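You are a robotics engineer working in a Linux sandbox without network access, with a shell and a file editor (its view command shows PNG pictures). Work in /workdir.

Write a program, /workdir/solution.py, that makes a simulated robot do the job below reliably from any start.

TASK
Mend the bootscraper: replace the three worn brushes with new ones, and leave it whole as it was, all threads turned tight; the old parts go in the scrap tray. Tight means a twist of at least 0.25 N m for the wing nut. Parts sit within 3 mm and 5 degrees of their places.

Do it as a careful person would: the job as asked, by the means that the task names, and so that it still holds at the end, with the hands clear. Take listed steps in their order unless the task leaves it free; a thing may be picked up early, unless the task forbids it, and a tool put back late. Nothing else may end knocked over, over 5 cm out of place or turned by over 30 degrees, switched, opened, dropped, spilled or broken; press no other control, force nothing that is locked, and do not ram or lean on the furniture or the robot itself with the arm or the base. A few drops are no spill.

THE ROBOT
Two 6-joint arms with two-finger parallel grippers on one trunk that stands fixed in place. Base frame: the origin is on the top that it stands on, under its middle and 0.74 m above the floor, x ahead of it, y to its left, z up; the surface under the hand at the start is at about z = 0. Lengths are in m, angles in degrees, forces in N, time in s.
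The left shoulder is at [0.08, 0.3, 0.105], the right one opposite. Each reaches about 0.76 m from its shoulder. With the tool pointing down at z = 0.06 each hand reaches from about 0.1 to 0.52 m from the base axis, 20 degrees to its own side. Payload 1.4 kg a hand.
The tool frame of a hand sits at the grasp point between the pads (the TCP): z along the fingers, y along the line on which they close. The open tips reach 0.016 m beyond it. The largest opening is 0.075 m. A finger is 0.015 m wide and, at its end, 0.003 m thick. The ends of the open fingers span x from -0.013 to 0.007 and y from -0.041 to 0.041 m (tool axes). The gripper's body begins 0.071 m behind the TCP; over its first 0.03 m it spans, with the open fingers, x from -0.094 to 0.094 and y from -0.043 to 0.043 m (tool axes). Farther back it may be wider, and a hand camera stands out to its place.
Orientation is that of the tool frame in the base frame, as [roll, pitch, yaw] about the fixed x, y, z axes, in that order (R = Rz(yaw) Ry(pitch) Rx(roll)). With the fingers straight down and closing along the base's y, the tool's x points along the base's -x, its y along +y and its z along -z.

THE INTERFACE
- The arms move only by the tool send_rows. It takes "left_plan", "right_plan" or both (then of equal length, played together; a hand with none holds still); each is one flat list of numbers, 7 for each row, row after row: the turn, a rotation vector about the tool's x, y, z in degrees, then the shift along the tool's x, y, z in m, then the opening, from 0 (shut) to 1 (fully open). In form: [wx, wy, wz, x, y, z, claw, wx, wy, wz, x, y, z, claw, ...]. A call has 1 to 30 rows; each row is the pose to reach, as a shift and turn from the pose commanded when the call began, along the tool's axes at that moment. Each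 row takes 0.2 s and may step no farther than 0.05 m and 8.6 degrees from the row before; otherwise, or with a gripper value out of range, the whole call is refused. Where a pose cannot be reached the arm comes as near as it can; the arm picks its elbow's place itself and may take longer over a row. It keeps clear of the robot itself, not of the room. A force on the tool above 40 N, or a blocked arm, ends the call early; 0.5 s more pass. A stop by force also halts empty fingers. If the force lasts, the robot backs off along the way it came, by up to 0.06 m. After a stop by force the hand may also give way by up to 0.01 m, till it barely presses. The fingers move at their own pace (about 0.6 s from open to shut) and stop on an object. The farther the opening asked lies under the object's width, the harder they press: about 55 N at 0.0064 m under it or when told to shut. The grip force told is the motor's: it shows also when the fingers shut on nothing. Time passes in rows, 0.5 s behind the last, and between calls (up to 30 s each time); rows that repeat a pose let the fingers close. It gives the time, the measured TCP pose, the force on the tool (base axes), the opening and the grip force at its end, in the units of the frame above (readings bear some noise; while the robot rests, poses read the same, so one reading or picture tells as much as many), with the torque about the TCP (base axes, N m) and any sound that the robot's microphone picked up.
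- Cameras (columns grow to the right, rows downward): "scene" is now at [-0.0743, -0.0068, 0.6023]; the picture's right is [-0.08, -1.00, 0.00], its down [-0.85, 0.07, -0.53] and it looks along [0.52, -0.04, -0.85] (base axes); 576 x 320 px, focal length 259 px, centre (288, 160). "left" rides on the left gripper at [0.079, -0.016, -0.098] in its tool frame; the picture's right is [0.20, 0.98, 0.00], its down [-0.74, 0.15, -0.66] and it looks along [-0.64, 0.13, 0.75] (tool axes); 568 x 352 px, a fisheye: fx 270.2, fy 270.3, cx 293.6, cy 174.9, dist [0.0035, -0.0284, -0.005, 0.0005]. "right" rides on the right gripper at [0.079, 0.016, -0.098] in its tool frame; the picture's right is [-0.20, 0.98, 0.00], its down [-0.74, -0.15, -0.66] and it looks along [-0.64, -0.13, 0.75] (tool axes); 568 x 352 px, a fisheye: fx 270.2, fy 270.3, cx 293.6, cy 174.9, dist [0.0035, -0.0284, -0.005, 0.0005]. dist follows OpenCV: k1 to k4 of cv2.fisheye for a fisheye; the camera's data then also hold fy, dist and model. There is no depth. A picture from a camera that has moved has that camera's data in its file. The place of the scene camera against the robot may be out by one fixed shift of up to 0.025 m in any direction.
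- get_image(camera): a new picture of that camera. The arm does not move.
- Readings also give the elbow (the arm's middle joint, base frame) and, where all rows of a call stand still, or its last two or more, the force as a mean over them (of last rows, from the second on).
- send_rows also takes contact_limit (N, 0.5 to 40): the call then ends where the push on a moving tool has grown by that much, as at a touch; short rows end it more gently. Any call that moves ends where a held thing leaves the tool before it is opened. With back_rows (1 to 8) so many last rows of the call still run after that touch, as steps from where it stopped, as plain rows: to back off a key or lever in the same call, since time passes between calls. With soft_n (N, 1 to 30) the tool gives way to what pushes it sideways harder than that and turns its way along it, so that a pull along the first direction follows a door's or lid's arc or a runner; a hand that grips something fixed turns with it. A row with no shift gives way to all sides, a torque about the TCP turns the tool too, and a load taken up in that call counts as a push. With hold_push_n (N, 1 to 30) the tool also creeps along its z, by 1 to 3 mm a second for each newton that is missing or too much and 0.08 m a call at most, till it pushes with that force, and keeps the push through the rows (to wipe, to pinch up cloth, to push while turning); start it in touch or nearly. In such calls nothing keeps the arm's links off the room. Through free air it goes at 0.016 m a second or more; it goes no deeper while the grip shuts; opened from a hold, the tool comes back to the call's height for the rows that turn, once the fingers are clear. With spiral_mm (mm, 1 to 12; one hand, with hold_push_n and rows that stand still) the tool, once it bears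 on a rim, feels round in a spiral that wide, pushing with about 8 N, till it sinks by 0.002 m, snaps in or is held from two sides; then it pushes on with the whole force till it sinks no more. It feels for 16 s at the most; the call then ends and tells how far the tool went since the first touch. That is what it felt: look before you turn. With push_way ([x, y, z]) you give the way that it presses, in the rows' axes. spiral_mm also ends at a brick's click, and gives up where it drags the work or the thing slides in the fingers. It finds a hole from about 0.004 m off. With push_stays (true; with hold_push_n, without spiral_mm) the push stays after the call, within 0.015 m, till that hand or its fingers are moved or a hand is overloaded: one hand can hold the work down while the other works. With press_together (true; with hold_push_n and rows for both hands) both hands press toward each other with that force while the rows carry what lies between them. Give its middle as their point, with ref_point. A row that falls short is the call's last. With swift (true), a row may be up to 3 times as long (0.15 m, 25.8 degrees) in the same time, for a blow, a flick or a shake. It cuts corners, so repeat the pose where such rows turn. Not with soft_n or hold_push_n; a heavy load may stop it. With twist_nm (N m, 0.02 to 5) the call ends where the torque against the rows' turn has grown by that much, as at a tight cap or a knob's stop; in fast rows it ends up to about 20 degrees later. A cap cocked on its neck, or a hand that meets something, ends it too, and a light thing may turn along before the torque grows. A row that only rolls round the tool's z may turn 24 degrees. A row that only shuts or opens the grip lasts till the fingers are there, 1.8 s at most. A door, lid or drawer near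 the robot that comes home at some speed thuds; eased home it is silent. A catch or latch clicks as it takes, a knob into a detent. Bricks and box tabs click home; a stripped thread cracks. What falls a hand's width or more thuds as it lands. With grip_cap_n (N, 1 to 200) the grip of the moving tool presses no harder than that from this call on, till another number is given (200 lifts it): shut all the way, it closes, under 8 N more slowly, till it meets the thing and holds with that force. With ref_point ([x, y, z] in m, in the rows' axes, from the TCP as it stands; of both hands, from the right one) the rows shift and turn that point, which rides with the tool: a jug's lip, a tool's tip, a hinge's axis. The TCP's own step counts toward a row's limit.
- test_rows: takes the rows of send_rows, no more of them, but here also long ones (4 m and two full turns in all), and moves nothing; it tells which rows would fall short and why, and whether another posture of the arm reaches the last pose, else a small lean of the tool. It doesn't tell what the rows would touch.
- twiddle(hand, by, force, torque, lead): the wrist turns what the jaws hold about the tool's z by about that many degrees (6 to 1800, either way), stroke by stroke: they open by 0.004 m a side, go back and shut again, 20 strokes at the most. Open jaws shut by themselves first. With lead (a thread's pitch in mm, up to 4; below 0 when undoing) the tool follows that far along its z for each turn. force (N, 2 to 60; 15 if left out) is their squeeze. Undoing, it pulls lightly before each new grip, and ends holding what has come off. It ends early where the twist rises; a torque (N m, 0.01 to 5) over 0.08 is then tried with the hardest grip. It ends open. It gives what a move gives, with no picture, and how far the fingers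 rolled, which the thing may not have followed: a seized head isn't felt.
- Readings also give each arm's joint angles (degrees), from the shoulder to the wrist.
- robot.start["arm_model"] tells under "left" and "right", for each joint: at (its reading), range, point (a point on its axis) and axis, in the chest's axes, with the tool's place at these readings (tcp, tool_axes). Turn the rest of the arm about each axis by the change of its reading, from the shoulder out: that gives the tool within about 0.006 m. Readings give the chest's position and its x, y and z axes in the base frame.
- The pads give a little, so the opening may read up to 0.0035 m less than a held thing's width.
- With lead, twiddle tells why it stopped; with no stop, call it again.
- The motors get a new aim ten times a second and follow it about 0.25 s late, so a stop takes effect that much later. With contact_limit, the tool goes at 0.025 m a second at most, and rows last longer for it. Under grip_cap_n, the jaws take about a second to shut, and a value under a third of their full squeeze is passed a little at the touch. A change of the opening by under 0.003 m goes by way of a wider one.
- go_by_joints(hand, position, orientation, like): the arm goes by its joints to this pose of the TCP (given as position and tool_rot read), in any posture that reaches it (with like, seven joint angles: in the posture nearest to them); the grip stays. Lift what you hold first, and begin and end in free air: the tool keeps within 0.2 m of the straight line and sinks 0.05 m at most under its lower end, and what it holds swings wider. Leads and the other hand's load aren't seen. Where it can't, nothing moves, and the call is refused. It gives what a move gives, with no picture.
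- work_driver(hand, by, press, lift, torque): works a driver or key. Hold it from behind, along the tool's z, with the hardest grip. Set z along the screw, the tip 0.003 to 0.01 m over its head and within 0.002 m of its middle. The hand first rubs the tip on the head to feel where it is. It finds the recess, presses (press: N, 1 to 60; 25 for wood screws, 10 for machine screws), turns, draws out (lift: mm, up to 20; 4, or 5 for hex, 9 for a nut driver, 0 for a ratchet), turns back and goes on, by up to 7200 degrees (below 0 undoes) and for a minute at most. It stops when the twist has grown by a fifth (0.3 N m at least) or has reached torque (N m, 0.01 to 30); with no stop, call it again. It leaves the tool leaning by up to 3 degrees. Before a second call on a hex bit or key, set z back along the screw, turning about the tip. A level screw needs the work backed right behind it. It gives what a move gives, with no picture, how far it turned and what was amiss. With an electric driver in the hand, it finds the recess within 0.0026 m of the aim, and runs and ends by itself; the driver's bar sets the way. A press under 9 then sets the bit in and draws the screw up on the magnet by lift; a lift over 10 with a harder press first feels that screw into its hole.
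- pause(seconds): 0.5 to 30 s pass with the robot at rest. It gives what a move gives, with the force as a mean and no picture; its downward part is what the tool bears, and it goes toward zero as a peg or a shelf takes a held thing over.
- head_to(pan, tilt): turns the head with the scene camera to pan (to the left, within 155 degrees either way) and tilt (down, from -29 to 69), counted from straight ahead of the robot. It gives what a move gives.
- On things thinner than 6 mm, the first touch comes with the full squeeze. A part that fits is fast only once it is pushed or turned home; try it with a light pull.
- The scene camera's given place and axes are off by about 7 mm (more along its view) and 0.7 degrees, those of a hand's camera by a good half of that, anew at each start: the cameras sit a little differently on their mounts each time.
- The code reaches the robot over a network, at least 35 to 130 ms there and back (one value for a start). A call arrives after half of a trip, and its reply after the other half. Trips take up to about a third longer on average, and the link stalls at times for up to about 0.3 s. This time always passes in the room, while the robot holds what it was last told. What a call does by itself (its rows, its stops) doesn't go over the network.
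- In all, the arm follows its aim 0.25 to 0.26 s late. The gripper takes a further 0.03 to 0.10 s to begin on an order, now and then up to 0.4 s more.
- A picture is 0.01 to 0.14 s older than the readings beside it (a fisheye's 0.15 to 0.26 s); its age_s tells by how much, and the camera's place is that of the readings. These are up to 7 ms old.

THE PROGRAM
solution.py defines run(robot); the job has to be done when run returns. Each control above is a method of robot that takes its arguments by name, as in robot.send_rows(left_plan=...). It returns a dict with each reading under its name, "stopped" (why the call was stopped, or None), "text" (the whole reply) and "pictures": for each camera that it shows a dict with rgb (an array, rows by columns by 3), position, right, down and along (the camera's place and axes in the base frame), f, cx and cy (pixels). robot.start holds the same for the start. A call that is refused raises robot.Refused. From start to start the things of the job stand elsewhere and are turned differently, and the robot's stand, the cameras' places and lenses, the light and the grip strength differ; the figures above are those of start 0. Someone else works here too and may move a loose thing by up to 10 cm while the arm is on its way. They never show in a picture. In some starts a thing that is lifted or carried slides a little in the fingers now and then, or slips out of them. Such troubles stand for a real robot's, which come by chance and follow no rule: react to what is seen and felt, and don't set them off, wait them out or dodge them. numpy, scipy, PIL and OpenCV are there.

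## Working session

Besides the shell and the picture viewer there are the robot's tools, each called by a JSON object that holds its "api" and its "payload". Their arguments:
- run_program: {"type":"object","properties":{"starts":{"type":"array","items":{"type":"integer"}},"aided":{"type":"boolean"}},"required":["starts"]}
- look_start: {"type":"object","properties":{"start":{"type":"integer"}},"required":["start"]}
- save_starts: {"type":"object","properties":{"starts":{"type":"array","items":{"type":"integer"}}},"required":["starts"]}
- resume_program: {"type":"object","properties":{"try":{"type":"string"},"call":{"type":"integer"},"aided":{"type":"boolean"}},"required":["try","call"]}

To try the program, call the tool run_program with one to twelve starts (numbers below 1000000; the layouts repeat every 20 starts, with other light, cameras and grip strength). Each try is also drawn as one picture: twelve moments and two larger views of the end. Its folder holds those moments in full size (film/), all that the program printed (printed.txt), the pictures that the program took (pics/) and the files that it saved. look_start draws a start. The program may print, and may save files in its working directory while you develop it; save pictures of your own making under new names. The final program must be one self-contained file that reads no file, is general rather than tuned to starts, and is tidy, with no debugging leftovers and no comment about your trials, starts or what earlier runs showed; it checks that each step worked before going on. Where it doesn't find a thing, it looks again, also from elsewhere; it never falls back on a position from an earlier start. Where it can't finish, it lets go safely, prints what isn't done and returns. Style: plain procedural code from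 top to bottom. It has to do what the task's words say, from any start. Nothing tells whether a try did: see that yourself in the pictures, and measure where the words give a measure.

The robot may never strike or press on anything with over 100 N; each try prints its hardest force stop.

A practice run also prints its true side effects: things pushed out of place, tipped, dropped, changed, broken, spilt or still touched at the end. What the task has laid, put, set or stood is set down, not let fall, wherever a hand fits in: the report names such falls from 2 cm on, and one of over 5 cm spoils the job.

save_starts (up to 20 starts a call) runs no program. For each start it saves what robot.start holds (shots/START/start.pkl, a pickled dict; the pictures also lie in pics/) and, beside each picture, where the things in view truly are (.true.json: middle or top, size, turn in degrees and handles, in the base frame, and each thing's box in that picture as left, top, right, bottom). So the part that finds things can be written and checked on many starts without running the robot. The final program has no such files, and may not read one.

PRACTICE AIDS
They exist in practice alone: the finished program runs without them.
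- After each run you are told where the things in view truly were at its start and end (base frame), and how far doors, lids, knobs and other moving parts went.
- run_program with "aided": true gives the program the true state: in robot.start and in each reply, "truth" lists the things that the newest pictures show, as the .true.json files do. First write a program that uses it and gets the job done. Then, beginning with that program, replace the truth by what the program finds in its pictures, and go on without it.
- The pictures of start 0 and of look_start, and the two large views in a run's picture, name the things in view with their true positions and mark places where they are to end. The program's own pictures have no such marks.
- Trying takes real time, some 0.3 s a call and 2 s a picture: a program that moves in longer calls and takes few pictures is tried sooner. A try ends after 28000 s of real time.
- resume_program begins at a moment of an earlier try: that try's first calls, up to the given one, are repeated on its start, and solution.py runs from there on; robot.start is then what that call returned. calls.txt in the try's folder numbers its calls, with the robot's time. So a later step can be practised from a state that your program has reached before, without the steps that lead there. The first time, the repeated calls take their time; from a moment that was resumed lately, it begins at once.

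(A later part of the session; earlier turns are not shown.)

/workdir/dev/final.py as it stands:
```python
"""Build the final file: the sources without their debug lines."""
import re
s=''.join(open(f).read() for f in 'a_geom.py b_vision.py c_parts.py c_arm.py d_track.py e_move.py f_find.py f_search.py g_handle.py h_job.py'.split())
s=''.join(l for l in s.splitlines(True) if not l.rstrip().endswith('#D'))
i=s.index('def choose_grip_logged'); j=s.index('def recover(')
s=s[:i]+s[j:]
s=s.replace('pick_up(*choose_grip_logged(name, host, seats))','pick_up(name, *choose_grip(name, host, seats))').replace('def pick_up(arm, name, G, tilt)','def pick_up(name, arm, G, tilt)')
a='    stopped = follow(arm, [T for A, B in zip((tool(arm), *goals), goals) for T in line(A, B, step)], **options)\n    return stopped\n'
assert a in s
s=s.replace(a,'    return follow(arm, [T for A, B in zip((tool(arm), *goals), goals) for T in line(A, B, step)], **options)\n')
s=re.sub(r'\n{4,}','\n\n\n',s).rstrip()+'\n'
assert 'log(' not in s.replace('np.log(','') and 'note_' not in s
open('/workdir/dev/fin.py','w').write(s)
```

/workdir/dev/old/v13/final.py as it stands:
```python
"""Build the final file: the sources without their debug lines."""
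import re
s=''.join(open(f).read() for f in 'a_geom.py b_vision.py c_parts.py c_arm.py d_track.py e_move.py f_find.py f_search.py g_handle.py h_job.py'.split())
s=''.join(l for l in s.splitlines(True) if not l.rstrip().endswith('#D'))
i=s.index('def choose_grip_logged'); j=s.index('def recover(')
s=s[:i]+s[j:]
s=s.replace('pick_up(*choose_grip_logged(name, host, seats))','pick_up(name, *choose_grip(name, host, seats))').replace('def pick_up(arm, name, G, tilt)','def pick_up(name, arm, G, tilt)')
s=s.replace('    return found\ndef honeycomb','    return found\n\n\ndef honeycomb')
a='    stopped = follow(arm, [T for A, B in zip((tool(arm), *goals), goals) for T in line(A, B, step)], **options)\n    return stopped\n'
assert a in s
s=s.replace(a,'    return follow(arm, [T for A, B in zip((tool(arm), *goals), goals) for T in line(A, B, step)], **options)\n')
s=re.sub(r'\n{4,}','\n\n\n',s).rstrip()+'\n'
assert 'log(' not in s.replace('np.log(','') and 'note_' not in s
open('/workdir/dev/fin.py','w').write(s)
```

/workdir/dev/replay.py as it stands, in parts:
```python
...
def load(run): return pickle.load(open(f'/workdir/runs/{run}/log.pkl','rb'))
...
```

{"api": "run_program", "payload": {"starts": [134,139,143,157], "aided": true}}

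```text
start 134: the program ran to its end; ended at 1045 s after 680 calls; force stops 0; side effects: none; picture: runs/025_start134/film.png
truly, at the start (base frame, m): green sole brush middle [0.195, 0.166, 0.019], turned 55.0 degrees; green sole brush middle [0.343, 0.154, 0.019], turned -96.0 degrees; green sole brush middle [0.528, 0.107, 0.019], turned -17.0 degrees; black side brush middle [0.385, -0.022, 0.054], turned 90.0 degrees; black side brush middle [0.385, -0.193, 0.054], turned -90.0 degrees; wing nut middle [0.385, -0.006, 0.097], turned -90.0 degrees; wing nut middle [0.385, -0.209, 0.097], turned -90.0 degrees; worn brush middle [0.323, -0.108, 0.027], turned -90.0 degrees; worn brush middle [0.385, -0.108, 0.027], turned -90.0 degrees; worn brush middle [0.447, -0.108, 0.027], turned -90.0 degrees; scrap top [0.395, -0.408, 0.004], turned -90.0 degrees; scrap tray middle [0.395, -0.408, 0.018], turned -90.0 degrees; bootscraper base middle [0.385, -0.108, 0.05], turned -90.0 degrees; leaflet middle [0.632, -0.217, 0.133], turned -89.0 degrees
truly, at the end (base frame, m): green sole brush middle [0.447, -0.108, 0.027], turned 90.0 degrees; green sole brush middle [0.385, -0.107, 0.027], turned -90.0 degrees; green sole brush middle [0.322, -0.107, 0.027], turned -90.0 degrees; black side brush middle [0.385, -0.022, 0.054], turned 90.0 degrees; black side brush middle [0.384, -0.193, 0.054], turned -90.0 degrees; wing nut middle [0.385, -0.006, 0.097], turned -111.0 degrees; worn brush middle [0.398, -0.468, 0.023], turned 180.0 degrees; worn brush middle [0.396, -0.407, 0.023], turned 179.0 degrees; worn brush middle [0.396, -0.345, 0.023], turned 180.0 degrees; bootscraper base middle [0.385, -0.108, 0.05], turned -90.0 degrees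; leaflet middle [0.632, -0.217, 0.133], turned -89.0 degrees; scrap tray middle [0.395, -0.407, 0.018], turned -90.0 degrees
Done: the new brushes are in, both wing nuts are tight, and the worn brushes are in the tray.
UNDO right twist readings [-0.18, -0.41, -0.4, -0.41, -0.35, -0.31, -0.3, -0.25, -0.22, -0.23, -0.16, -0.16, -0.14, -0.15, -0.09, -0.1, -0.15, -0.09, -0.09, -0.09]
UNDO left twist readings [-0.11, -0.41, -0.45, -0.37, -0.36, -0.33, -0.34, -0.29, -0.24, -0.2, -0.2, -0.17, -0.22, -0.13, -0.12, -0.13, -0.13, -0.08, -0.1, -0.07]

start 139: the program ran to its end; ended at 1070 s after 719 calls; force stops 0; side effects: none; picture: runs/025_start139/film.png
truly, at the start (base frame, m): green sole brush middle [0.183, 0.159, 0.019], turned 107.0 degrees; green sole brush middle [0.355, 0.212, 0.019], turned -68.0 degrees; green sole brush middle [0.532, 0.23, 0.019], turned -171.0 degrees; black side brush middle [0.335, -0.022, 0.054], turned 90.0 degrees; black side brush middle [0.335, -0.193, 0.054], turned -90.0 degrees; wing nut middle [0.335, -0.006, 0.097], turned -90.0 degrees; wing nut middle [0.335, -0.209, 0.097], turned -90.0 degrees; worn brush middle [0.273, -0.108, 0.027], turned -90.0 degrees; worn brush middle [0.335, -0.108, 0.027], turned -90.0 degrees; worn brush middle [0.397, -0.108, 0.027], turned -90.0 degrees; scrap top [0.345, -0.408, 0.004], turned -90.0 degrees; scrap tray middle [0.345, -0.408, 0.018], turned -90.0 degrees; bootscraper base middle [0.335, -0.108, 0.05], turned -90.0 degrees; leaflet middle [0.573, -0.125, 0.133], turned -88.0 degrees
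truly, at the end (base frame, m): green sole brush middle [0.397, -0.108, 0.027], turned -90.0 degrees; green sole brush middle [0.335, -0.108, 0.027], turned -90.0 degrees; green sole brush middle [0.273, -0.108, 0.027], turned 90.0 degrees; black side brush middle [0.334, -0.021, 0.054], turned 90.0 degrees; black side brush middle [0.335, -0.193, 0.054], turned -89.0 degrees; wing nut middle [0.335, -0.006, 0.097], turned -116.0 degrees; wing nut middle [0.335, -0.21, 0.097], turned -139.0 degrees; worn brush middle [0.343, -0.466, 0.023], turned 180.0 degrees; worn brush middle [0.346, -0.405, 0.023], turned 180.0 degrees; worn brush middle [0.347, -0.343, 0.023], turned -180.0 degrees; bootscraper base middle [0.335, -0.108, 0.05], turned -90.0 degrees; leaflet middle [0.573, -0.125, 0.133], turned -88.0 degrees; scrap tray middle [0.345, -0.408, 0.018], turned -90.0 degrees
Trying again: the right side brush was not at its place
Done: the new brushes are in, both wing nuts are tight, and the worn brushes are in the tray.
UNDO right twist readings [-0.25, -0.4, -0.44, -0.45, -0.49, -0.37, -0.35, -0.31, -0.3, -0.27, -0.22, -0.28, -0.19, -0.17, -0.14, -0.09, -0.15, -0.11, -0.11, -0.08]
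UNDO left twist readings [-0.29, -0.34, -0.47, -0.45, -0.49, -0.46, -0.43, -0.33, -0.27, -0.28, -0.31, -0.24, -0.24, -0.17, -0.21, -0.13, -0.12, -0.11, -0.11, -0.12]

start 143: the program ran to its end; ended at 1146 s after 777 calls; force stops 0; side effects: none; picture: runs/025_start143/film.png
truly, at the start (base frame, m): green sole brush middle [0.134, 0.447, 0.019], turned 106.0 degrees; green sole brush middle [0.359, 0.46, 0.019], turned -93.0 degrees; green sole brush middle [0.516, 0.563, 0.019], turned 129.0 degrees; black side brush middle [0.385, 0.278, 0.054], turned 90.0 degrees; black side brush middle [0.385, 0.107, 0.054], turned -90.0 degrees; wing nut middle [0.385, 0.294, 0.097], turned -90.0 degrees; wing nut middle [0.385, 0.091, 0.097], turned -90.0 degrees; worn brush middle [0.323, 0.192, 0.027], turned -90.0 degrees; worn brush middle [0.385, 0.192, 0.027], turned -90.0 degrees; worn brush middle [0.447, 0.192, 0.027], turned -90.0 degrees; scrap top [0.395, -0.108, 0.004], turned -90.0 degrees; bootscraper base middle [0.385, 0.192, 0.05], turned -90.0 degrees; scrap tray middle [0.395, -0.108, 0.018], turned -90.0 degrees; leaflet middle [0.639, 0.189, 0.133], turned -92.0 degrees; drinks bottle middle [0.38, -0.598, 0.077], turned -90.0 degrees; kit caddy middle [0.28, -0.642, 0.023], turned -90.0 degrees
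truly, at the end (base frame, m): green sole brush middle [0.447, 0.193, 0.027], turned -90.0 degrees; green sole brush middle [0.384, 0.192, 0.027], turned -90.0 degrees; green sole brush middle [0.323, 0.192, 0.027], turned -90.0 degrees; black side brush middle [0.386, 0.279, 0.054], turned 90.0 degrees; black side brush middle [0.385, 0.107, 0.054], turned -90.0 degrees; wing nut middle [0.385, 0.295, 0.097], turned 13.0 degrees; wing nut middle [0.385, 0.091, 0.097], turned -9.0 degrees; worn brush middle [0.399, -0.17, 0.023], turned -180.0 degrees; worn brush middle [0.394, -0.106, 0.023], turned 0.0 degrees; worn brush middle [0.397, -0.048, 0.023], turned 180.0 degrees; scrap top [0.395, -0.108, 0.004], turned -90.0 degrees; bootscraper base middle [0.385, 0.193, 0.05], turned -90.0 degrees; leaflet middle [0.639, 0.189, 0.133], turned -92.0 degrees; scrap tray middle [0.395, -0.108, 0.018], turned -90.0 degrees; table tennis ball middle [0.115, -0.588, 0.028], turned 90.0 degrees; drinks bottle middle [0.38, -0.598, 0.077], turned -90.0 degrees
Trying again: the worn brush 1 has been moved
Trying again: the worn brush 1 was not at its place
Trying again: the worn brush 1 was not at its place
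Done: the new brushes are in, both wing nuts are tight, and the worn brushes are in the tray.
UNDO right twist readings [-0.24, -0.35, -0.42, -0.42, -0.4, -0.35, -0.34, -0.29, -0.28, -0.25, -0.2, -0.22, -0.19, -0.15, -0.13, -0.11, -0.12, -0.09, -0.08, -0.08]
UNDO left twist readings [-0.25, -0.42, -0.52, -0.58, -0.51, -0.46, -0.44, -0.4, -0.34, -0.32, -0.29, -0.26, -0.26, -0.22, -0.25, -0.15, -0.14, -0.13, -0.15, -0.08]

start 157: the program ran to its end; ended at 1121 s after 734 calls; force stops 0; side effects: none; picture: runs/025_start157/film.png
truly, at the start (base frame, m): green sole brush middle [0.164, 0.212, 0.019], turned 80.0 degrees; green sole brush middle [0.382, 0.364, 0.019], turned 83.0 degrees; green sole brush middle [0.55, 0.295, 0.019], turned 132.0 degrees; black side brush middle [0.335, 0.028, 0.054], turned 90.0 degrees; black side brush middle [0.335, -0.143, 0.054], turned -90.0 degrees; wing nut middle [0.335, 0.044, 0.097], turned -90.0 degrees; wing nut middle [0.335, -0.159, 0.097], turned -90.0 degrees; worn brush middle [0.273, -0.058, 0.027], turned -90.0 degrees; worn brush middle [0.335, -0.058, 0.027], turned -90.0 degrees; worn brush middle [0.397, -0.058, 0.027], turned -90.0 degrees; scrap top [0.345, -0.358, 0.004], turned -90.0 degrees; scrap tray middle [0.345, -0.358, 0.018], turned -90.0 degrees; bootscraper base middle [0.335, -0.058, 0.05], turned -90.0 degrees; leaflet middle [0.589, -0.057, 0.133], turned -90.0 degrees
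truly, at the end (base frame, m): green sole brush middle [0.397, -0.057, 0.027], turned 90.0 degrees; green sole brush middle [0.335, -0.058, 0.027], turned -90.0 degrees; green sole brush middle [0.273, -0.057, 0.027], turned 90.0 degrees; black side brush middle [0.335, 0.028, 0.054], turned 90.0 degrees; black side brush middle [0.335, -0.144, 0.054], turned -90.0 degrees; wing nut middle [0.335, 0.044, 0.097], turned -20.0 degrees; wing nut middle [0.335, -0.16, 0.097], turned -131.0 degrees; worn brush middle [0.344, -0.416, 0.023], turned -180.0 degrees; worn brush middle [0.344, -0.356, 0.023], turned 180.0 degrees; worn brush middle [0.348, -0.294, 0.023], turned 180.0 degrees; scrap top [0.345, -0.358, 0.004], turned -90.0 degrees; bootscraper base middle [0.335, -0.058, 0.05], turned -90.0 degrees; scrap tray middle [0.345, -0.358, 0.018], turned -90.0 degrees; leaflet middle [0.589, -0.057, 0.133], turned -90.0 degrees; drinks bottle middle [0.33, -0.848, 0.077], turned -90.0 degrees; table tennis ball middle [0.065, -0.838, 0.028], turned 90.0 degrees
Trying again: the left wing nut was not at its place
Done: the new brushes are in, both wing nuts are tight, and the worn brushes are in the tray.
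UNDO right twist readings [-0.22, -0.37, -0.45, -0.47, -0.38, -0.36, -0.34, -0.33, -0.27, -0.21, -0.24, -0.18, -0.2, -0.17, -0.19, -0.16, -0.1, -0.08, -0.15, -0.09]
UNDO left twist readings [-0.26, -0.42, -0.47, -0.42, -0.38, -0.38, -0.42, -0.31, -0.21, -0.26, -0.24, -0.19, -0.22, -0.19, -0.14, -0.14, -0.12, -0.07, -0.05, -0.08]
```

```bash
cd /workdir; for s in 134 139 143 157; do echo -n "$s: "; grep -h "TWIST" runs/025_start$s/log.txt | awk '{printf "%s ", $2}'; echo; done; cd dev; python3 final.py; cp fin.py ../solution.py; cd ..; python3 -B -c "import solution"; diff dev/old/v13/fin_run023.py solution.py; awk 'length>120{print FNR": "$0}' solution.py; grep -n "open(\|log(\|truth\|pickle\|#D" solution.py | grep -v "np.log("
```

```text
134: 0.53 0.58 
139: 0.57 0.35 0.6 
143: 0.58 0.37 0.66 
157: 0.56 0.58 
2032a2033
> STOP_TWIST, TIGHT_TWIST = 0.45, 0.5    # N m as read; the joints' friction is part of it, hence well over 0.25
2112c2113
<         stopped = turn_hand(arm, side, height, yaw, out - 90, PITCH, step, press=2, twist_nm=0.4)
---
>         stopped = turn_hand(arm, side, height, yaw, out - 90, PITCH, step, press=2, twist_nm=STOP_TWIST)
2120c2121
<             if twist > 0.45:
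---
>             if twist > TIGHT_TWIST:
2207c2208
<     """Fetch what has fallen, and put the new brushes, the side brushes and the nuts on the bare base."""
---
>     """Fetch what has fallen, and fit the bare base in the leaflet's order: new brushes, side brushes, nuts."""
2214a2216
>     for side in "right", "left":
```

{"api": "run_program", "payload": {"starts": [172,173,174,175,176,177,178,179,180,181,182,183], "aided": false}}

```text
start 172: the program ran to its end; ended at 1060 s after 670 calls; force stops 0; side effects: none; picture: runs/026_start172/film.png
truly, at the start (base frame, m): green sole brush middle [0.276, 0.435, 0.019], turned 142.0 degrees; green sole brush middle [0.405, 0.388, 0.019], turned -91.0 degrees; green sole brush middle [0.529, 0.359, 0.019], turned 59.0 degrees; black side brush middle [0.385, 0.178, 0.054], turned 90.0 degrees; black side brush middle [0.385, 0.007, 0.054], turned -90.0 degrees; wing nut middle [0.385, 0.194, 0.097], turned -90.0 degrees; wing nut middle [0.385, -0.009, 0.097], turned -90.0 degrees; worn brush middle [0.323, 0.092, 0.027], turned -90.0 degrees; worn brush middle [0.385, 0.092, 0.027], turned -90.0 degrees; worn brush middle [0.447, 0.092, 0.027], turned -90.0 degrees; scrap top [0.395, -0.208, 0.004], turned -90.0 degrees; scrap tray middle [0.395, -0.208, 0.018], turned -90.0 degrees; bootscraper base middle [0.385, 0.092, 0.05], turned -90.0 degrees; leaflet middle [0.641, 0.016, 0.133], turned -88.0 degrees; drinks bottle middle [0.38, -0.698, 0.077], turned -90.0 degrees
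truly, at the end (base frame, m): green sole brush middle [0.447, 0.093, 0.027], turned 90.0 degrees; green sole brush middle [0.385, 0.093, 0.027], turned -90.0 degrees; green sole brush middle [0.323, 0.093, 0.027], turned -90.0 degrees; black side brush middle [0.385, 0.178, 0.054], turned 90.0 degrees; black side brush middle [0.385, 0.007, 0.054], turned -90.0 degrees; wing nut middle [0.385, 0.194, 0.097], turned -36.0 degrees; wing nut middle [0.385, -0.01, 0.097], turned -155.0 degrees; worn brush middle [0.395, -0.268, 0.023], turned -180.0 degrees; worn brush middle [0.391, -0.208, 0.023], turned -180.0 degrees; worn brush middle [0.397, -0.145, 0.023], turned 180.0 degrees; scrap top [0.395, -0.207, 0.004], turned -90.0 degrees; scrap tray middle [0.395, -0.207, 0.018], turned -90.0 degrees; table tennis ball middle [0.115, -0.688, 0.028], turned 90.0 degrees; drinks bottle middle [0.38, -0.698, 0.077], turned -90.0 degrees; bootscraper base middle [0.385, 0.092, 0.05], turned -90.0 degrees; kit caddy middle [0.28, -0.742, 0.023], turned -90.0 degrees
Done: the new brushes are in, both wing nuts are tight, and the worn brushes are in the tray.

start 173: the program ran to its end; ended at 1647 s after 1153 calls; force stops 0; side effects: none; picture: runs/026_start173/film.png
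truly, at the start (base frame, m): green sole brush middle [0.146, 0.113, 0.019], turned -61.0 degrees; green sole brush middle [0.42, 0.172, 0.019], turned 80.0 degrees; green sole brush middle [0.644, 0.198, 0.019], turned -62.0 degrees; black side brush middle [0.385, -0.022, 0.054], turned 90.0 degrees; black side brush middle [0.385, -0.193, 0.054], turned -90.0 degrees; wing nut middle [0.385, -0.006, 0.097], turned -90.0 degrees; wing nut middle [0.385, -0.209, 0.097], turned -90.0 degrees; worn brush middle [0.323, -0.108, 0.027], turned -90.0 degrees; worn brush middle [0.385, -0.108, 0.027], turned -90.0 degrees; worn brush middle [0.447, -0.108, 0.027], turned -90.0 degrees; scrap top [0.395, -0.408, 0.004], turned -90.0 degrees; scrap tray middle [0.395, -0.408, 0.018], turned -90.0 degrees; bootscraper base middle [0.385, -0.108, 0.05], turned -90.0 degrees; leaflet middle [0.64, -0.129, 0.133], turned -91.0 degrees
truly, at the end (base frame, m): green sole brush middle [0.445, -0.108, 0.027], turned -89.0 degrees; green sole brush middle [0.383, -0.109, 0.027], turned 91.0 degrees; green sole brush middle [0.321, -0.111, 0.027], turned -89.0 degrees; black side brush middle [0.381, -0.023, 0.054], turned 91.0 degrees; black side brush middle [0.384, -0.195, 0.054], turned -89.0 degrees; wing nut middle [0.381, -0.007, 0.097], turned -153.0 degrees; wing nut middle [0.385, -0.211, 0.097], turned 178.0 degrees; worn brush middle [0.396, -0.466, 0.023], turned -180.0 degrees; worn brush middle [0.395, -0.404, 0.023], turned -180.0 degrees; worn brush middle [0.396, -0.342, 0.023], turned -180.0 degrees; scrap top [0.395, -0.406, 0.004], turned -90.0 degrees; scrap tray middle [0.395, -0.406, 0.018], turned -90.0 degrees; bootscraper base middle [0.383, -0.109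, 0.05], turned -89.0 degrees
Trying again: the left side brush did not go down into its place
Trying again: the left side brush did not go down into its place
Trying again: the left side brush did not go down into its place
Trying again: the left side brush did not go down into its place
Trying again: the left side brush did not go down into its place
Trying again: the left side brush did not go down into its place
Trying again: the left side brush did not go down into its place
Trying again: the left side brush did not go down into its place
Done: the new brushes are in, both wing nuts are tight, and the worn brushes are in the tray.

start 174: the program ran to its end; ended at 1032 s after 626 calls; force stops 0; side effects: none; picture: runs/026_start174/film.png
truly, at the start (base frame, m): green sole brush middle [0.195, 0.166, 0.019], turned 55.0 degrees; green sole brush middle [0.343, 0.154, 0.019], turned -96.0 degrees; green sole brush middle [0.528, 0.107, 0.019], turned -17.0 degrees; black side brush middle [0.385, -0.022, 0.054], turned 90.0 degrees; black side brush middle [0.385, -0.193, 0.054], turned -90.0 degrees; wing nut middle [0.385, -0.006, 0.097], turned -90.0 degrees; wing nut middle [0.385, -0.209, 0.097], turned -90.0 degrees; worn brush middle [0.323, -0.108, 0.027], turned -90.0 degrees; worn brush middle [0.385, -0.108, 0.027], turned -90.0 degrees; worn brush middle [0.447, -0.108, 0.027], turned -90.0 degrees; scrap top [0.395, -0.408, 0.004], turned -90.0 degrees; scrap tray middle [0.395, -0.408, 0.018], turned -90.0 degrees; bootscraper base middle [0.385, -0.108, 0.05], turned -90.0 degrees; leaflet middle [0.632, -0.217, 0.133], turned -89.0 degrees
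truly, at the end (base frame, m): green sole brush middle [0.447, -0.108, 0.027], turned 90.0 degrees; green sole brush middle [0.385, -0.108, 0.027], turned -90.0 degrees; green sole brush middle [0.323, -0.107, 0.027], turned -90.0 degrees; black side brush middle [0.386, -0.022, 0.054], turned 90.0 degrees; black side brush middle [0.385, -0.193, 0.054], turned -90.0 degrees; wing nut middle [0.385, -0.006, 0.097], turned -149.0 degrees; wing nut middle [0.385, -0.21, 0.097], turned 178.0 degrees; worn brush middle [0.396, -0.47, 0.023], turned -180.0 degrees; worn brush middle [0.395, -0.405, 0.023], turned -180.0 degrees; worn brush middle [0.396, -0.343, 0.023], turned 180.0 degrees; scrap top [0.395, -0.407, 0.004], turned -90.0 degrees; scrap tray middle [0.395, -0.407, 0.018], turned -90.0 degrees; bootscraper base middle [0.385, -0.108, 0.05], turned -90.0 degrees
Trying again: the right side brush was not at its place
Done: the new brushes are in, both wing nuts are tight, and the worn brushes are in the tray.

start 175: the program ran to its end; ended at 1032 s after 637 calls; force stops 0; side effects: none; picture: runs/026_start175/film.png
truly, at the start (base frame, m): green sole brush middle [0.188, 0.234, 0.019], turned -75.0 degrees; green sole brush middle [0.358, 0.104, 0.019], turned 7.0 degrees; green sole brush middle [0.572, 0.198, 0.019], turned -43.0 degrees; black side brush middle [0.335, -0.022, 0.054], turned 90.0 degrees; black side brush middle [0.335, -0.193, 0.054], turned -90.0 degrees; wing nut middle [0.335, -0.006, 0.097], turned -90.0 degrees; wing nut middle [0.335, -0.209, 0.097], turned -90.0 degrees; worn brush middle [0.273, -0.108, 0.027], turned -90.0 degrees; worn brush middle [0.335, -0.108, 0.027], turned -90.0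 degrees; worn brush middle [0.397, -0.108, 0.027], turned -90.0 degrees; scrap top [0.345, -0.408, 0.004], turned -90.0 degrees; scrap tray middle [0.345, -0.408, 0.018], turned -90.0 degrees; leaflet middle [0.576, -0.228, 0.133], turned -92.0 degrees; bootscraper base middle [0.335, -0.108, 0.05], turned -90.0 degrees
truly, at the end (base frame, m): green sole brush middle [0.397, -0.107, 0.027], turned -90.0 degrees; green sole brush middle [0.335, -0.108, 0.027], turned 90.0 degrees; green sole brush middle [0.273, -0.108, 0.027], turned -90.0 degrees; black side brush middle [0.335, -0.022, 0.054], turned 91.0 degrees; black side brush middle [0.336, -0.194, 0.054], turned -90.0 degrees; wing nut middle [0.335, -0.006, 0.097], turned -150.0 degrees; wing nut middle [0.335, -0.21, 0.097], turned -178.0 degrees; worn brush middle [0.347, -0.468, 0.023], turned -180.0 degrees; worn brush middle [0.346, -0.407, 0.023], turned -180.0 degrees; worn brush middle [0.346, -0.345, 0.023], turned 180.0 degrees; scrap top [0.345, -0.409, 0.004], turned -90.0 degrees; scrap tray middle [0.345, -0.409, 0.018], turned -90.0 degrees; bootscraper base middle [0.335, -0.108, 0.05], turned -90.0 degrees; leaflet middle [0.576, -0.228, 0.133], turned -92.0 degrees
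Done: the new brushes are in, both wing nuts are tight, and the worn brushes are in the tray.

start 176: the program ran to its end; ended at 1050 s after 687 calls; force stops 0; side effects: none; picture: runs/026_start176/film.png
truly, at the start (base frame, m): green sole brush middle [0.148, 0.157, 0.019], turned -179.0 degrees; green sole brush middle [0.3, 0.303, 0.019], turned -87.0 degrees; green sole brush middle [0.53, 0.236, 0.019], turned 52.0 degrees; black side brush middle [0.385, -0.022, 0.054], turned 90.0 degrees; black side brush middle [0.385, -0.193, 0.054], turned -90.0 degrees; wing nut middle [0.385, -0.006, 0.097], turned -90.0 degrees; wing nut middle [0.385, -0.209, 0.097], turned -90.0 degrees; worn brush middle [0.323, -0.108, 0.027], turned -90.0 degrees; worn brush middle [0.385, -0.108, 0.027], turned -90.0 degrees; worn brush middle [0.447, -0.108, 0.027], turned -90.0 degrees; scrap top [0.395, -0.408, 0.004], turned -90.0 degrees; scrap tray middle [0.395, -0.408, 0.018], turned -90.0 degrees; bootscraper base middle [0.385, -0.108, 0.05], turned -90.0 degrees; leaflet middle [0.634, -0.127, 0.133], turned -89.0 degrees
truly, at the end (base frame, m): green sole brush middle [0.447, -0.107, 0.027], turned 90.0 degrees; green sole brush middle [0.385, -0.108, 0.027], turned -90.0 degrees; green sole brush middle [0.323, -0.108, 0.027], turned -90.0 degrees; black side brush middle [0.385, -0.022, 0.054], turned 90.0 degrees; black side brush middle [0.384, -0.193, 0.054], turned -90.0 degrees; wing nut middle [0.385, -0.006, 0.097], turned -155.0 degrees; wing nut middle [0.385, -0.21, 0.097], turned -179.0 degrees; worn brush middle [0.395, -0.467, 0.023], turned 180.0 degrees; worn brush middle [0.394, -0.404, 0.023], turned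 180.0 degrees; worn brush middle [0.397, -0.343, 0.023], turned 180.0 degrees; scrap top [0.395, -0.408, 0.004], turned -90.0 degrees; scrap tray middle [0.395, -0.408, 0.018], turned -90.0 degrees; bootscraper base middle [0.385, -0.108, 0.05], turned -90.0 degrees
Trying again: the left side brush slipped out of the fingers
Done: the new brushes are in, both wing nuts are tight, and the worn brushes are in the tray.

start 177: the program ran to its end; ended at 1048 s after 690 calls; force stops 0; side effects: none; picture: runs/026_start177/film.png
truly, at the start (base frame, m): green sole brush middle [0.164, 0.212, 0.019], turned 80.0 degrees; green sole brush middle [0.382, 0.364, 0.019], turned 83.0 degrees; green sole brush middle [0.55, 0.295, 0.019], turned 132.0 degrees; black side brush middle [0.335, 0.028, 0.054], turned 90.0 degrees; black side brush middle [0.335, -0.143, 0.054], turned -90.0 degrees; wing nut middle [0.335, 0.044, 0.097], turned -90.0 degrees; wing nut middle [0.335, -0.159, 0.097], turned -90.0 degrees; worn brush middle [0.273, -0.058, 0.027], turned -90.0 degrees; worn brush middle [0.335, -0.058, 0.027], turned -90.0 degrees; worn brush middle [0.397, -0.058, 0.027], turned -90.0 degrees; scrap top [0.345, -0.358, 0.004], turned -90.0 degrees; scrap tray middle [0.345, -0.358, 0.018], turned -90.0 degrees; bootscraper base middle [0.335, -0.058, 0.05], turned -90.0 degrees; leaflet middle [0.589, -0.057, 0.133], turned -90.0 degrees
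truly, at the end (base frame, m): green sole brush middle [0.397, -0.057, 0.027], turned 90.0 degrees; green sole brush middle [0.335, -0.057, 0.027], turned -90.0 degrees; green sole brush middle [0.273, -0.057, 0.027], turned 90.0 degrees; black side brush middle [0.335, 0.029, 0.054], turned 90.0 degrees; black side brush middle [0.334, -0.144, 0.054], turned -90.0 degrees; wing nut middle [0.335, 0.045, 0.097], turned -59.0 degrees; wing nut middle [0.335, -0.159, 0.097], turned -166.0 degrees; worn brush middle [0.344, -0.416, 0.023], turned -180.0 degrees; worn brush middle [0.345, -0.355, 0.023], turned 180.0 degrees; worn brush middle [0.346, -0.295, 0.023], turned -180.0 degrees; scrap top [0.345, -0.357, 0.004], turned -90.0 degrees; scrap tray middle [0.345, -0.357, 0.018], turned -90.0 degrees; bootscraper base middle [0.335, -0.057, 0.05], turned -90.0 degrees; drinks bottle middle [0.33, -0.848, 0.077], turned -90.0 degrees; table tennis ball middle [0.065, -0.838, 0.028], turned 90.0 degrees
Trying again: the left side brush slipped out of the fingers
Done: the new brushes are in, both wing nuts are tight, and the worn brushes are in the tray.

start 178: the program ran to its end; ended at 1012 s after 630 calls; force stops 0; side effects: none; picture: runs/026_start178/film.png
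truly, at the start (base frame, m): green sole brush middle [0.179, 0.181, 0.019], turned 34.0 degrees; green sole brush middle [0.327, 0.219, 0.019], turned -103.0 degrees; green sole brush middle [0.463, 0.331, 0.019], turned -66.0 degrees; black side brush middle [0.335, 0.028, 0.054], turned 90.0 degrees; black side brush middle [0.335, -0.143, 0.054], turned -90.0 degrees; wing nut middle [0.335, 0.044, 0.097], turned -90.0 degrees; wing nut middle [0.335, -0.159, 0.097], turned -90.0 degrees; worn brush middle [0.273, -0.058, 0.027], turned -90.0 degrees; worn brush middle [0.335, -0.058, 0.027], turned -90.0 degrees; worn brush middle [0.397, -0.058, 0.027], turned -90.0 degrees; scrap top [0.345, -0.358, 0.004], turned -90.0 degrees; scrap tray middle [0.345, -0.358, 0.018], turned -90.0 degrees; bootscraper base middle [0.335, -0.058, 0.05], turned -90.0 degrees; leaflet middle [0.577, -0.025, 0.133], turned -87.0 degrees
truly, at the end (base frame, m): green sole brush middle [0.397, -0.058, 0.027], turned -90.0 degrees; green sole brush middle [0.334, -0.057, 0.027], turned 90.0 degrees; green sole brush middle [0.273, -0.058, 0.027], turned -90.0 degrees; black side brush middle [0.335, 0.029, 0.054], turned 90.0 degrees; black side brush middle [0.334, -0.143, 0.054], turned -90.0 degrees; wing nut middle [0.335, 0.044, 0.097], turned -60.0 degrees; wing nut middle [0.335, -0.16, 0.097], turned -172.0 degrees; worn brush middle [0.345, -0.417, 0.023], turned -180.0 degrees; worn brush middle [0.346, -0.355, 0.023], turned 180.0 degrees; worn brush middle [0.346, -0.294, 0.023], turned 180.0 degrees; scrap top [0.345, -0.358, 0.004], turned -90.0 degrees; scrap tray middle [0.345, -0.358, 0.018], turned -90.0 degrees; bootscraper base middle [0.335, -0.058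, 0.05], turned -90.0 degrees; drinks bottle middle [0.33, -0.848, 0.077], turned -90.0 degrees; table tennis ball middle [0.065, -0.838, 0.028], turned 90.0 degrees
Done: the new brushes are in, both wing nuts are tight, and the worn brushes are in the tray.

start 179: the program ran to its end; ended at 1049 s after 640 calls; force stops 0; side effects: none; picture: runs/026_start179/film.png
truly, at the start (base frame, m): green sole brush middle [0.183, 0.159, 0.019], turned 107.0 degrees; green sole brush middle [0.355, 0.212, 0.019], turned -68.0 degrees; green sole brush middle [0.532, 0.23, 0.019], turned -171.0 degrees; black side brush middle [0.335, -0.022, 0.054], turned 90.0 degrees; black side brush middle [0.335, -0.193, 0.054], turned -90.0 degrees; wing nut middle [0.335, -0.006, 0.097], turned -90.0 degrees; wing nut middle [0.335, -0.209, 0.097], turned -90.0 degrees; worn brush middle [0.273, -0.108, 0.027], turned -90.0 degrees; worn brush middle [0.335, -0.108, 0.027], turned -90.0 degrees; worn brush middle [0.397, -0.108, 0.027], turned -90.0 degrees; scrap top [0.345, -0.408, 0.004], turned -90.0 degrees; scrap tray middle [0.345, -0.408, 0.018], turned -90.0 degrees; bootscraper base middle [0.335, -0.108, 0.05], turned -90.0 degrees; leaflet middle [0.573, -0.125, 0.133], turned -88.0 degrees
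truly, at the end (base frame, m): green sole brush middle [0.397, -0.107, 0.027], turned -90.0 degrees; green sole brush middle [0.336, -0.108, 0.027], turned -90.0 degrees; green sole brush middle [0.273, -0.108, 0.027], turned 90.0 degrees; black side brush middle [0.334, -0.021, 0.054], turned 90.0 degrees; black side brush middle [0.335, -0.193, 0.054], turned -90.0 degrees; wing nut middle [0.335, -0.006, 0.097], turned -148.0 degrees; wing nut middle [0.335, -0.21, 0.097], turned -175.0 degrees; worn brush middle [0.348, -0.468, 0.023], turned -180.0 degrees; worn brush middle [0.344, -0.405, 0.023], turned 180.0 degrees; worn brush middle [0.348, -0.345, 0.023], turned -180.0 degrees; scrap top [0.344, -0.41, 0.004], turned -90.0 degrees; scrap tray middle [0.344, -0.41, 0.018], turned -90.0 degrees; bootscraper base middle [0.335, -0.108, 0.05], turned -90.0 degrees
Done: the new brushes are in, both wing nuts are tight, and the worn brushes are in the tray.

start 180: the program ran to its end; ended at 1377 s after 989 calls; force stops 0; side effects: none; picture: runs/026_start180/film.png
truly, at the start (base frame, m): green sole brush middle [0.144, 0.125, 0.019], turned -178.0 degrees; green sole brush middle [0.315, 0.211, 0.019], turned -88.0 degrees; green sole brush middle [0.505, 0.229, 0.019], turned 151.0 degrees; black side brush middle [0.385, -0.022, 0.054], turned 90.0 degrees; black side brush middle [0.385, -0.193, 0.054], turned -90.0 degrees; wing nut middle [0.385, -0.006, 0.097], turned -90.0 degrees; wing nut middle [0.385, -0.209, 0.097], turned -90.0 degrees; worn brush middle [0.323, -0.108, 0.027], turned -90.0 degrees; worn brush middle [0.385, -0.108, 0.027], turned -90.0 degrees; worn brush middle [0.447, -0.108, 0.027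], turned -90.0 degrees; scrap top [0.395, -0.408, 0.004], turned -90.0 degrees; scrap tray middle [0.395, -0.408, 0.018], turned -90.0 degrees; bootscraper base middle [0.385, -0.108, 0.05], turned -90.0 degrees; leaflet middle [0.639, -0.107, 0.133], turned -90.0 degrees
truly, at the end (base frame, m): green sole brush middle [0.447, -0.107, 0.027], turned 90.0 degrees; green sole brush middle [0.384, -0.107, 0.027], turned -90.0 degrees; green sole brush middle [0.323, -0.108, 0.027], turned 90.0 degrees; black side brush middle [0.385, -0.022, 0.054], turned 91.0 degrees; black side brush middle [0.384, -0.194, 0.054], turned -90.0 degrees; wing nut middle [0.385, -0.006, 0.097], turned -158.0 degrees; wing nut middle [0.385, -0.21, 0.097], turned -178.0 degrees; worn brush middle [0.395, -0.468, 0.023], turned 180.0 degrees; worn brush middle [0.395, -0.406, 0.023], turned 180.0 degrees; worn brush middle [0.395, -0.344, 0.023], turned -180.0 degrees; scrap top [0.395, -0.411, 0.004], turned -90.0 degrees; scrap tray middle [0.395, -0.411, 0.018], turned -90.0 degrees; bootscraper base middle [0.385, -0.108, 0.05], turned -90.0 degrees
Trying again: the new brush 3 has been moved
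Trying again: the new brush 3 was not at its place
Trying again: the left wing nut cannot be gripped on its stud
Trying again: the left wing nut did not go down into its place
Trying again: the left wing nut did not go down into its place
Done: the new brushes are in, both wing nuts are tight, and the worn brushes are in the tray.

start 181: the program ran to its end; ended at 1019 s after 666 calls; force stops 0; side effects: none; picture: runs/026_start181/film.png
truly, at the start (base frame, m): green sole brush middle [0.21, 0.168, 0.019], turned 160.0 degrees; green sole brush middle [0.374, 0.199, 0.019], turned -98.0 degrees; green sole brush middle [0.578, 0.259, 0.019], turned -163.0 degrees; black side brush middle [0.385, -0.022, 0.054], turned 90.0 degrees; black side brush middle [0.385, -0.193, 0.054], turned -90.0 degrees; wing nut middle [0.385, -0.006, 0.097], turned -90.0 degrees; wing nut middle [0.385, -0.209, 0.097], turned -90.0 degrees; worn brush middle [0.323, -0.108, 0.027], turned -90.0 degrees; worn brush middle [0.385, -0.108, 0.027], turned -90.0 degrees; worn brush middle [0.447, -0.108, 0.027], turned -90.0 degrees; scrap top [0.395, -0.408, 0.004], turned -90.0 degrees; scrap tray middle [0.395, -0.408, 0.018], turned -90.0 degrees; bootscraper base middle [0.385, -0.108, 0.05], turned -90.0 degrees; leaflet middle [0.639, -0.126, 0.133], turned -88.0 degrees
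truly, at the end (base frame, m): green sole brush middle [0.447, -0.108, 0.027], turned -90.0 degrees; green sole brush middle [0.385, -0.108, 0.027], turned 90.0 degrees; green sole brush middle [0.323, -0.108, 0.027], turned 90.0 degrees; black side brush middle [0.385, -0.022, 0.054], turned 90.0 degrees; black side brush middle [0.385, -0.193, 0.054], turned -90.0 degrees; wing nut middle [0.385, -0.006, 0.097], turned -148.0 degrees; wing nut middle [0.385, -0.21, 0.097], turned 175.0 degrees; worn brush middle [0.396, -0.467, 0.023], turned -180.0 degrees; worn brush middle [0.396, -0.406, 0.023], turned -180.0 degrees; worn brush middle [0.398, -0.344, 0.023], turned -180.0 degrees; scrap top [0.395, -0.407, 0.004], turned -90.0 degrees; scrap tray middle [0.395, -0.407, 0.018], turned -90.0 degrees; bootscraper base middle [0.385, -0.108, 0.05], turned -90.0 degrees
Done: the new brushes are in, both wing nuts are tight, and the worn brushes are in the tray.

start 182: the program ran to its end; ended at 1278 s after 906 calls; force stops 0; side effects: none; picture: runs/026_start182/film.png
truly, at the start (base frame, m): green sole brush middle [0.251, 0.257, 0.019], turned -167.0 degrees; green sole brush middle [0.418, 0.327, 0.019], turned -93.0 degrees; green sole brush middle [0.485, 0.283, 0.019], turned -89.0 degrees; black side brush middle [0.385, 0.078, 0.054], turned 90.0 degrees; black side brush middle [0.385, -0.093, 0.054], turned -90.0 degrees; wing nut middle [0.385, 0.094, 0.097], turned -90.0 degrees; wing nut middle [0.385, -0.109, 0.097], turned -90.0 degrees; worn brush middle [0.323, -0.008, 0.027], turned -90.0 degrees; worn brush middle [0.385, -0.008, 0.027], turned -90.0 degrees; worn brush middle [0.447, -0.008, 0.027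], turned -90.0 degrees; scrap top [0.395, -0.308, 0.004], turned -90.0 degrees; scrap tray middle [0.395, -0.308, 0.018], turned -90.0 degrees; bootscraper base middle [0.385, -0.008, 0.05], turned -90.0 degrees; leaflet middle [0.631, -0.003, 0.133], turned -93.0 degrees
truly, at the end (base frame, m): green sole brush middle [0.447, -0.007, 0.027], turned 90.0 degrees; green sole brush middle [0.425, 0.324, 0.019], turned -99.0 degrees; green sole brush middle [0.084, 0.469, 0.019], turned 0.0 degrees; black side brush middle [0.381, 0.424, 0.025], turned 166.0 degrees; black side brush middle [0.24, -0.46, 0.032], turned -90.0 degrees; wing nut middle [0.315, 0.221, 0.011], turned 0.0 degrees; wing nut middle [0.199, -0.182, 0.011], turned -89.0 degrees; worn brush middle [0.394, -0.37, 0.023], turned -180.0 degrees; worn brush middle [0.393, -0.308, 0.023], turned -180.0 degrees; worn brush middle [0.398, -0.247, 0.023], turned -180.0 degrees; scrap top [0.395, -0.311, 0.004], turned -90.0 degrees; scrap tray middle [0.395, -0.311, 0.018], turned -90.0 degrees; table tennis ball middle [0.115, -0.788, 0.028], turned 90.0 degrees; drinks bottle middle [0.38, -0.798, 0.077], turned -90.0 degrees; kit caddy middle [0.28, -0.842, 0.023], turned -90.0 degrees; table tennis ball middle [0.115, -0.858, 0.028], turned 90.0 degrees
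Trying again: the new brush 1 was not at its place
Trying again: the new brush 2 was not at its place
Trying again: the fingers did not get down beside the new brush 2
Trying again: the fingers did not get down beside the new brush 2
Trying again: the fingers did not get down beside the new brush 2
Trying again: the fingers did not close on the new brush 2
Trying again: the fingers did not close on the new brush 2
Trying again: no hand can take hold of the left side brush
Trying again: no hand can take hold of the left side brush
Trying again: the fingers did not close on the left side brush
Trying again: the left side brush was hemmed in
Trying again: the left side brush was hemmed in
Trying again: the left side brush was hemmed in
Trying again: the left side brush was hemmed in
Trying again: the left side brush was hemmed in
Trying again: the left side brush was hemmed in
Trying again: the left side brush was hemmed in
Trying again: the left side brush was hemmed in
Trying again: the left side brush was hemmed in
Trying again: the left side brush was hemmed in
Trying again: the left side brush was hemmed in
Trying again: the left side brush was hemmed in
Trying again: the left side brush was hemmed in
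Stopped, because the left side brush could not be brought to its place. Not done: the new brush 2 is not on the base; the new brush 3 is not on the base; the left side brush is not on the base; the right side brush is not on the base; the left wing nut is not tightened; the right wing nut is not tightened.

start 183: the program ran to its end; ended at 1096 s after 673 calls; force stops 0; side effects: none; picture: runs/026_start183/film.png
truly, at the start (base frame, m): green sole brush middle [0.134, 0.447, 0.019], turned 106.0 degrees; green sole brush middle [0.359, 0.46, 0.019], turned -93.0 degrees; green sole brush middle [0.516, 0.563, 0.019], turned 129.0 degrees; black side brush middle [0.385, 0.278, 0.054], turned 90.0 degrees; black side brush middle [0.385, 0.107, 0.054], turned -90.0 degrees; wing nut middle [0.385, 0.294, 0.097], turned -90.0 degrees; wing nut middle [0.385, 0.091, 0.097], turned -90.0 degrees; worn brush middle [0.323, 0.192, 0.027], turned -90.0 degrees; worn brush middle [0.385, 0.192, 0.027], turned -90.0 degrees; worn brush middle [0.447, 0.192, 0.027], turned -90.0 degrees; scrap top [0.395, -0.108, 0.004], turned -90.0 degrees; bootscraper base middle [0.385, 0.192, 0.05], turned -90.0 degrees; scrap tray middle [0.395, -0.108, 0.018], turned -90.0 degrees; leaflet middle [0.639, 0.189, 0.133], turned -92.0 degrees; drinks bottle middle [0.38, -0.598, 0.077], turned -90.0 degrees; kit caddy middle [0.28, -0.642, 0.023], turned -90.0 degrees
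truly, at the end (base frame, m): green sole brush middle [0.447, 0.193, 0.027], turned -90.0 degrees; green sole brush middle [0.385, 0.193, 0.027], turned 90.0 degrees; green sole brush middle [0.323, 0.192, 0.027], turned -90.0 degrees; black side brush middle [0.384, 0.279, 0.054], turned 90.0 degrees; black side brush middle [0.385, 0.107, 0.054], turned -89.0 degrees; wing nut middle [0.385, 0.295, 0.097], turned 164.0 degrees; wing nut middle [0.385, 0.091, 0.097], turned -57.0 degrees; worn brush middle [0.399, -0.171, 0.023], turned -179.0 degrees; worn brush middle [0.393, -0.106, 0.023], turned 0.0 degrees; worn brush middle [0.399, -0.048, 0.023], turned 180.0 degrees; scrap top [0.395, -0.108, 0.004], turned -90.0 degrees; scrap tray middle [0.395, -0.108, 0.018], turned -90.0 degrees; table tennis ball middle [0.115, -0.588, 0.028], turned 90.0 degrees; bootscraper base middle [0.385, 0.193, 0.05], turned -90.0 degrees; drinks bottle middle [0.38, -0.598, 0.077], turned -90.0 degrees; kit caddy middle [0.28, -0.642, 0.023], turned -90.0 degrees
Done: the new brushes are in, both wing nuts are tight, and the worn brushes are in the tray.
```

```bash
cd /workdir; cp solution.py dev/old/v13/fin_run026.py; ls runs/026_start182/pics | grep png | tr '\n' ' ' | sed 's/.png//g'; cat dev/mont.py
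```

```text
000_left 000_right 000_scene 002_scene 008_left 015_right 018_scene 023_right 028_right 032_right 041_right 060_right 080_right 098_right 126_right 129_right 135_right 139_right 150_left 153_left 161_left 178_left 195_left 212_left 237_left 240_left 246_left 250_left 253_left 263_right 266_right 273_right 286_right 289_right 298_right 310_right 314_right 321_right 335_left 344_left 347_left 355_left 365_right 368_right 376_right 379_right 386_right 392_left 401_left 404_left 414_left 418_left 428_left 431_left 440_left 444_left 449_left 453_left 457_left 461_left 474_left 478_left 482_left 486_left 490_left 494_left 507_left 511_left 515_left 520_left 524_left 529_left 531_scene 535_left 539_left 543_left 547_left 551_left 555_left 567_left 571_left 575_left 579_left 583_left 587_left 592_left 609_left 613_left 617_left 623_left 626_left 633_left 644_left 648_left 652_left 657_left 674_left 678_left 682_left 686_left 704_left 708_left 712_left 716_left 733_left 738_left 742_left 746_left 763_left 767_left 771_left 776_left 793_left 797_left 801_left 805_left 822_left 827_left 831_left 835_left 852_left 856_left 860_left 865_left 882_left 886_left 890_left 894_left 911_left 915_left 920_left 924_left 941_left 945_left 949_left 953_left import sys,cv2,numpy as np,glob,os
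# usage: mont.py out cols scale rot files...
out,cols,sc,rot=sys.argv[1],int(sys.argv[2]),float(sys.argv[3]),int(sys.argv[4])
ims=[]
for f in sys.argv[5:]:
    im=cv2.imread(f)
    if rot and 'scene' not in f: im=im[::-1,::-1]
    c=np.zeros((352,576,3),np.uint8); 
    if im.shape[0]>352 or im.shape[1]>576:
        s=min(352/im.shape[0],576/im.shape[1]); im=cv2.resize(im,None,fx=s,fy=s,interpolation=cv2.INTER_AREA)
    c[:im.shape[0],:im.shape[1]]=im[:352,:576]
    c=cv2.resize(c,None,fx=sc,fy=sc,interpolation=cv2.INTER_CUBIC if sc>1 else cv2.INTER_AREA)
    cv2.putText(c,os.path.basename(f)[:-4],(4,14),0,0.5,(0,255,255),1)
    ims.append(c)
while len(ims)%cols: ims.append(ims[0]*0)
cv2.imwrite(out,np.vstack([np.hstack(ims[i:i+cols]) for i in range(0,len(ims),cols)]))
```

View /workdir/runs/026_start182/film.png

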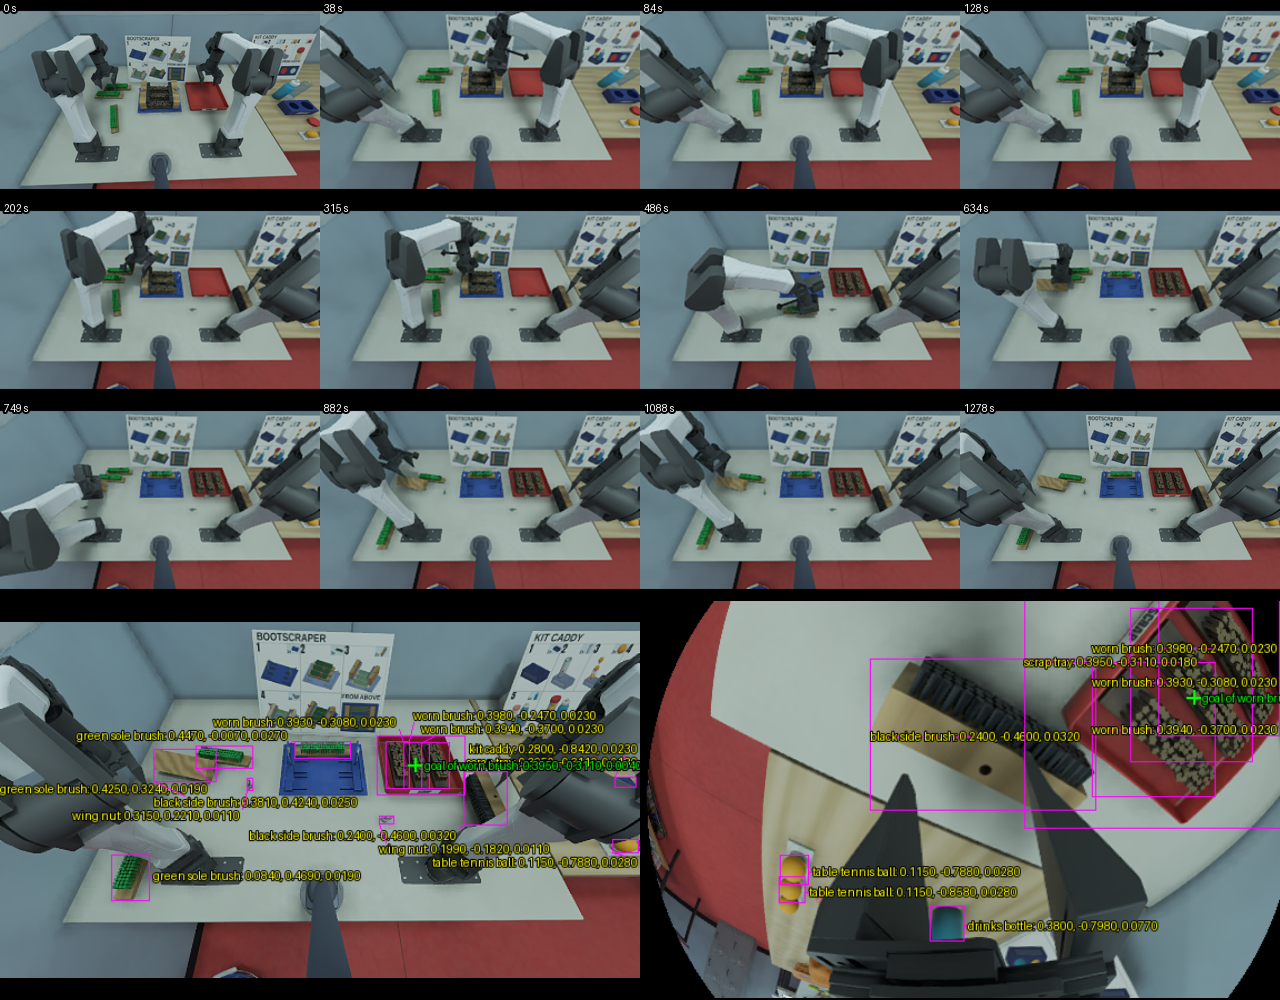

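```bash
cd /workdir/runs/026_start182/pics; python3 /workdir/dev/mont.py /tmp/m1.png 4 0.72 1 237_left.png 240_left.png 246_left.png 253_left.png 335_left.png 344_left.png 347_left.png 355_left.png 392_left.png 401_left.png 404_left.png 414_left.png 418_left.png 428_left.png 431_left.png 440_left.png 444_left.png 449_left.png 453_left.png 457_left.png; python3 /workdir/dev/mont.py /tmp/m2.png 4 0.72 1 461_left.png 474_left.png 478_left.png 482_left.png 494_left.png 507_left.png 515_left.png 524_left.png 529_left.png 531_scene.png 543_left.png 555_left.png 567_left.png 579_left.png 592_left.png 609_left.png 623_left.png 626_left.png 644_left.png 657_left.png; cat > /workdir/dev/calls.py <<'E'
import sys
L=open(sys.argv[1]).read().splitlines()
print(' '.join('%s:%s'%(l.split()[0],l.split()[3][:4]) for l in L[int(sys.argv[2]):int(sys.argv[3])]))
E
for p in 250 253 335 344 347 355 392 401 404; do python3 -c "
import json;d=json.load(open('${p}_left.json'));print($p,d['position'])"; done
```

```text
250 [0.3248, 0.3271, 0.1386]
253 [0.3252, 0.326, 0.1331]
335 [0.1471, 0.2084, 0.2057]
344 [0.1589, 0.2903, 0.2062]
347 [0.1548, 0.2897, 0.1309]
355 [0.1612, 0.0809, 0.1029]
392 [0.4256, 0.2375, 0.2045]
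401 [0.415, 0.4437, 0.2153]
404 [0.4128, 0.4429, 0.16]
```

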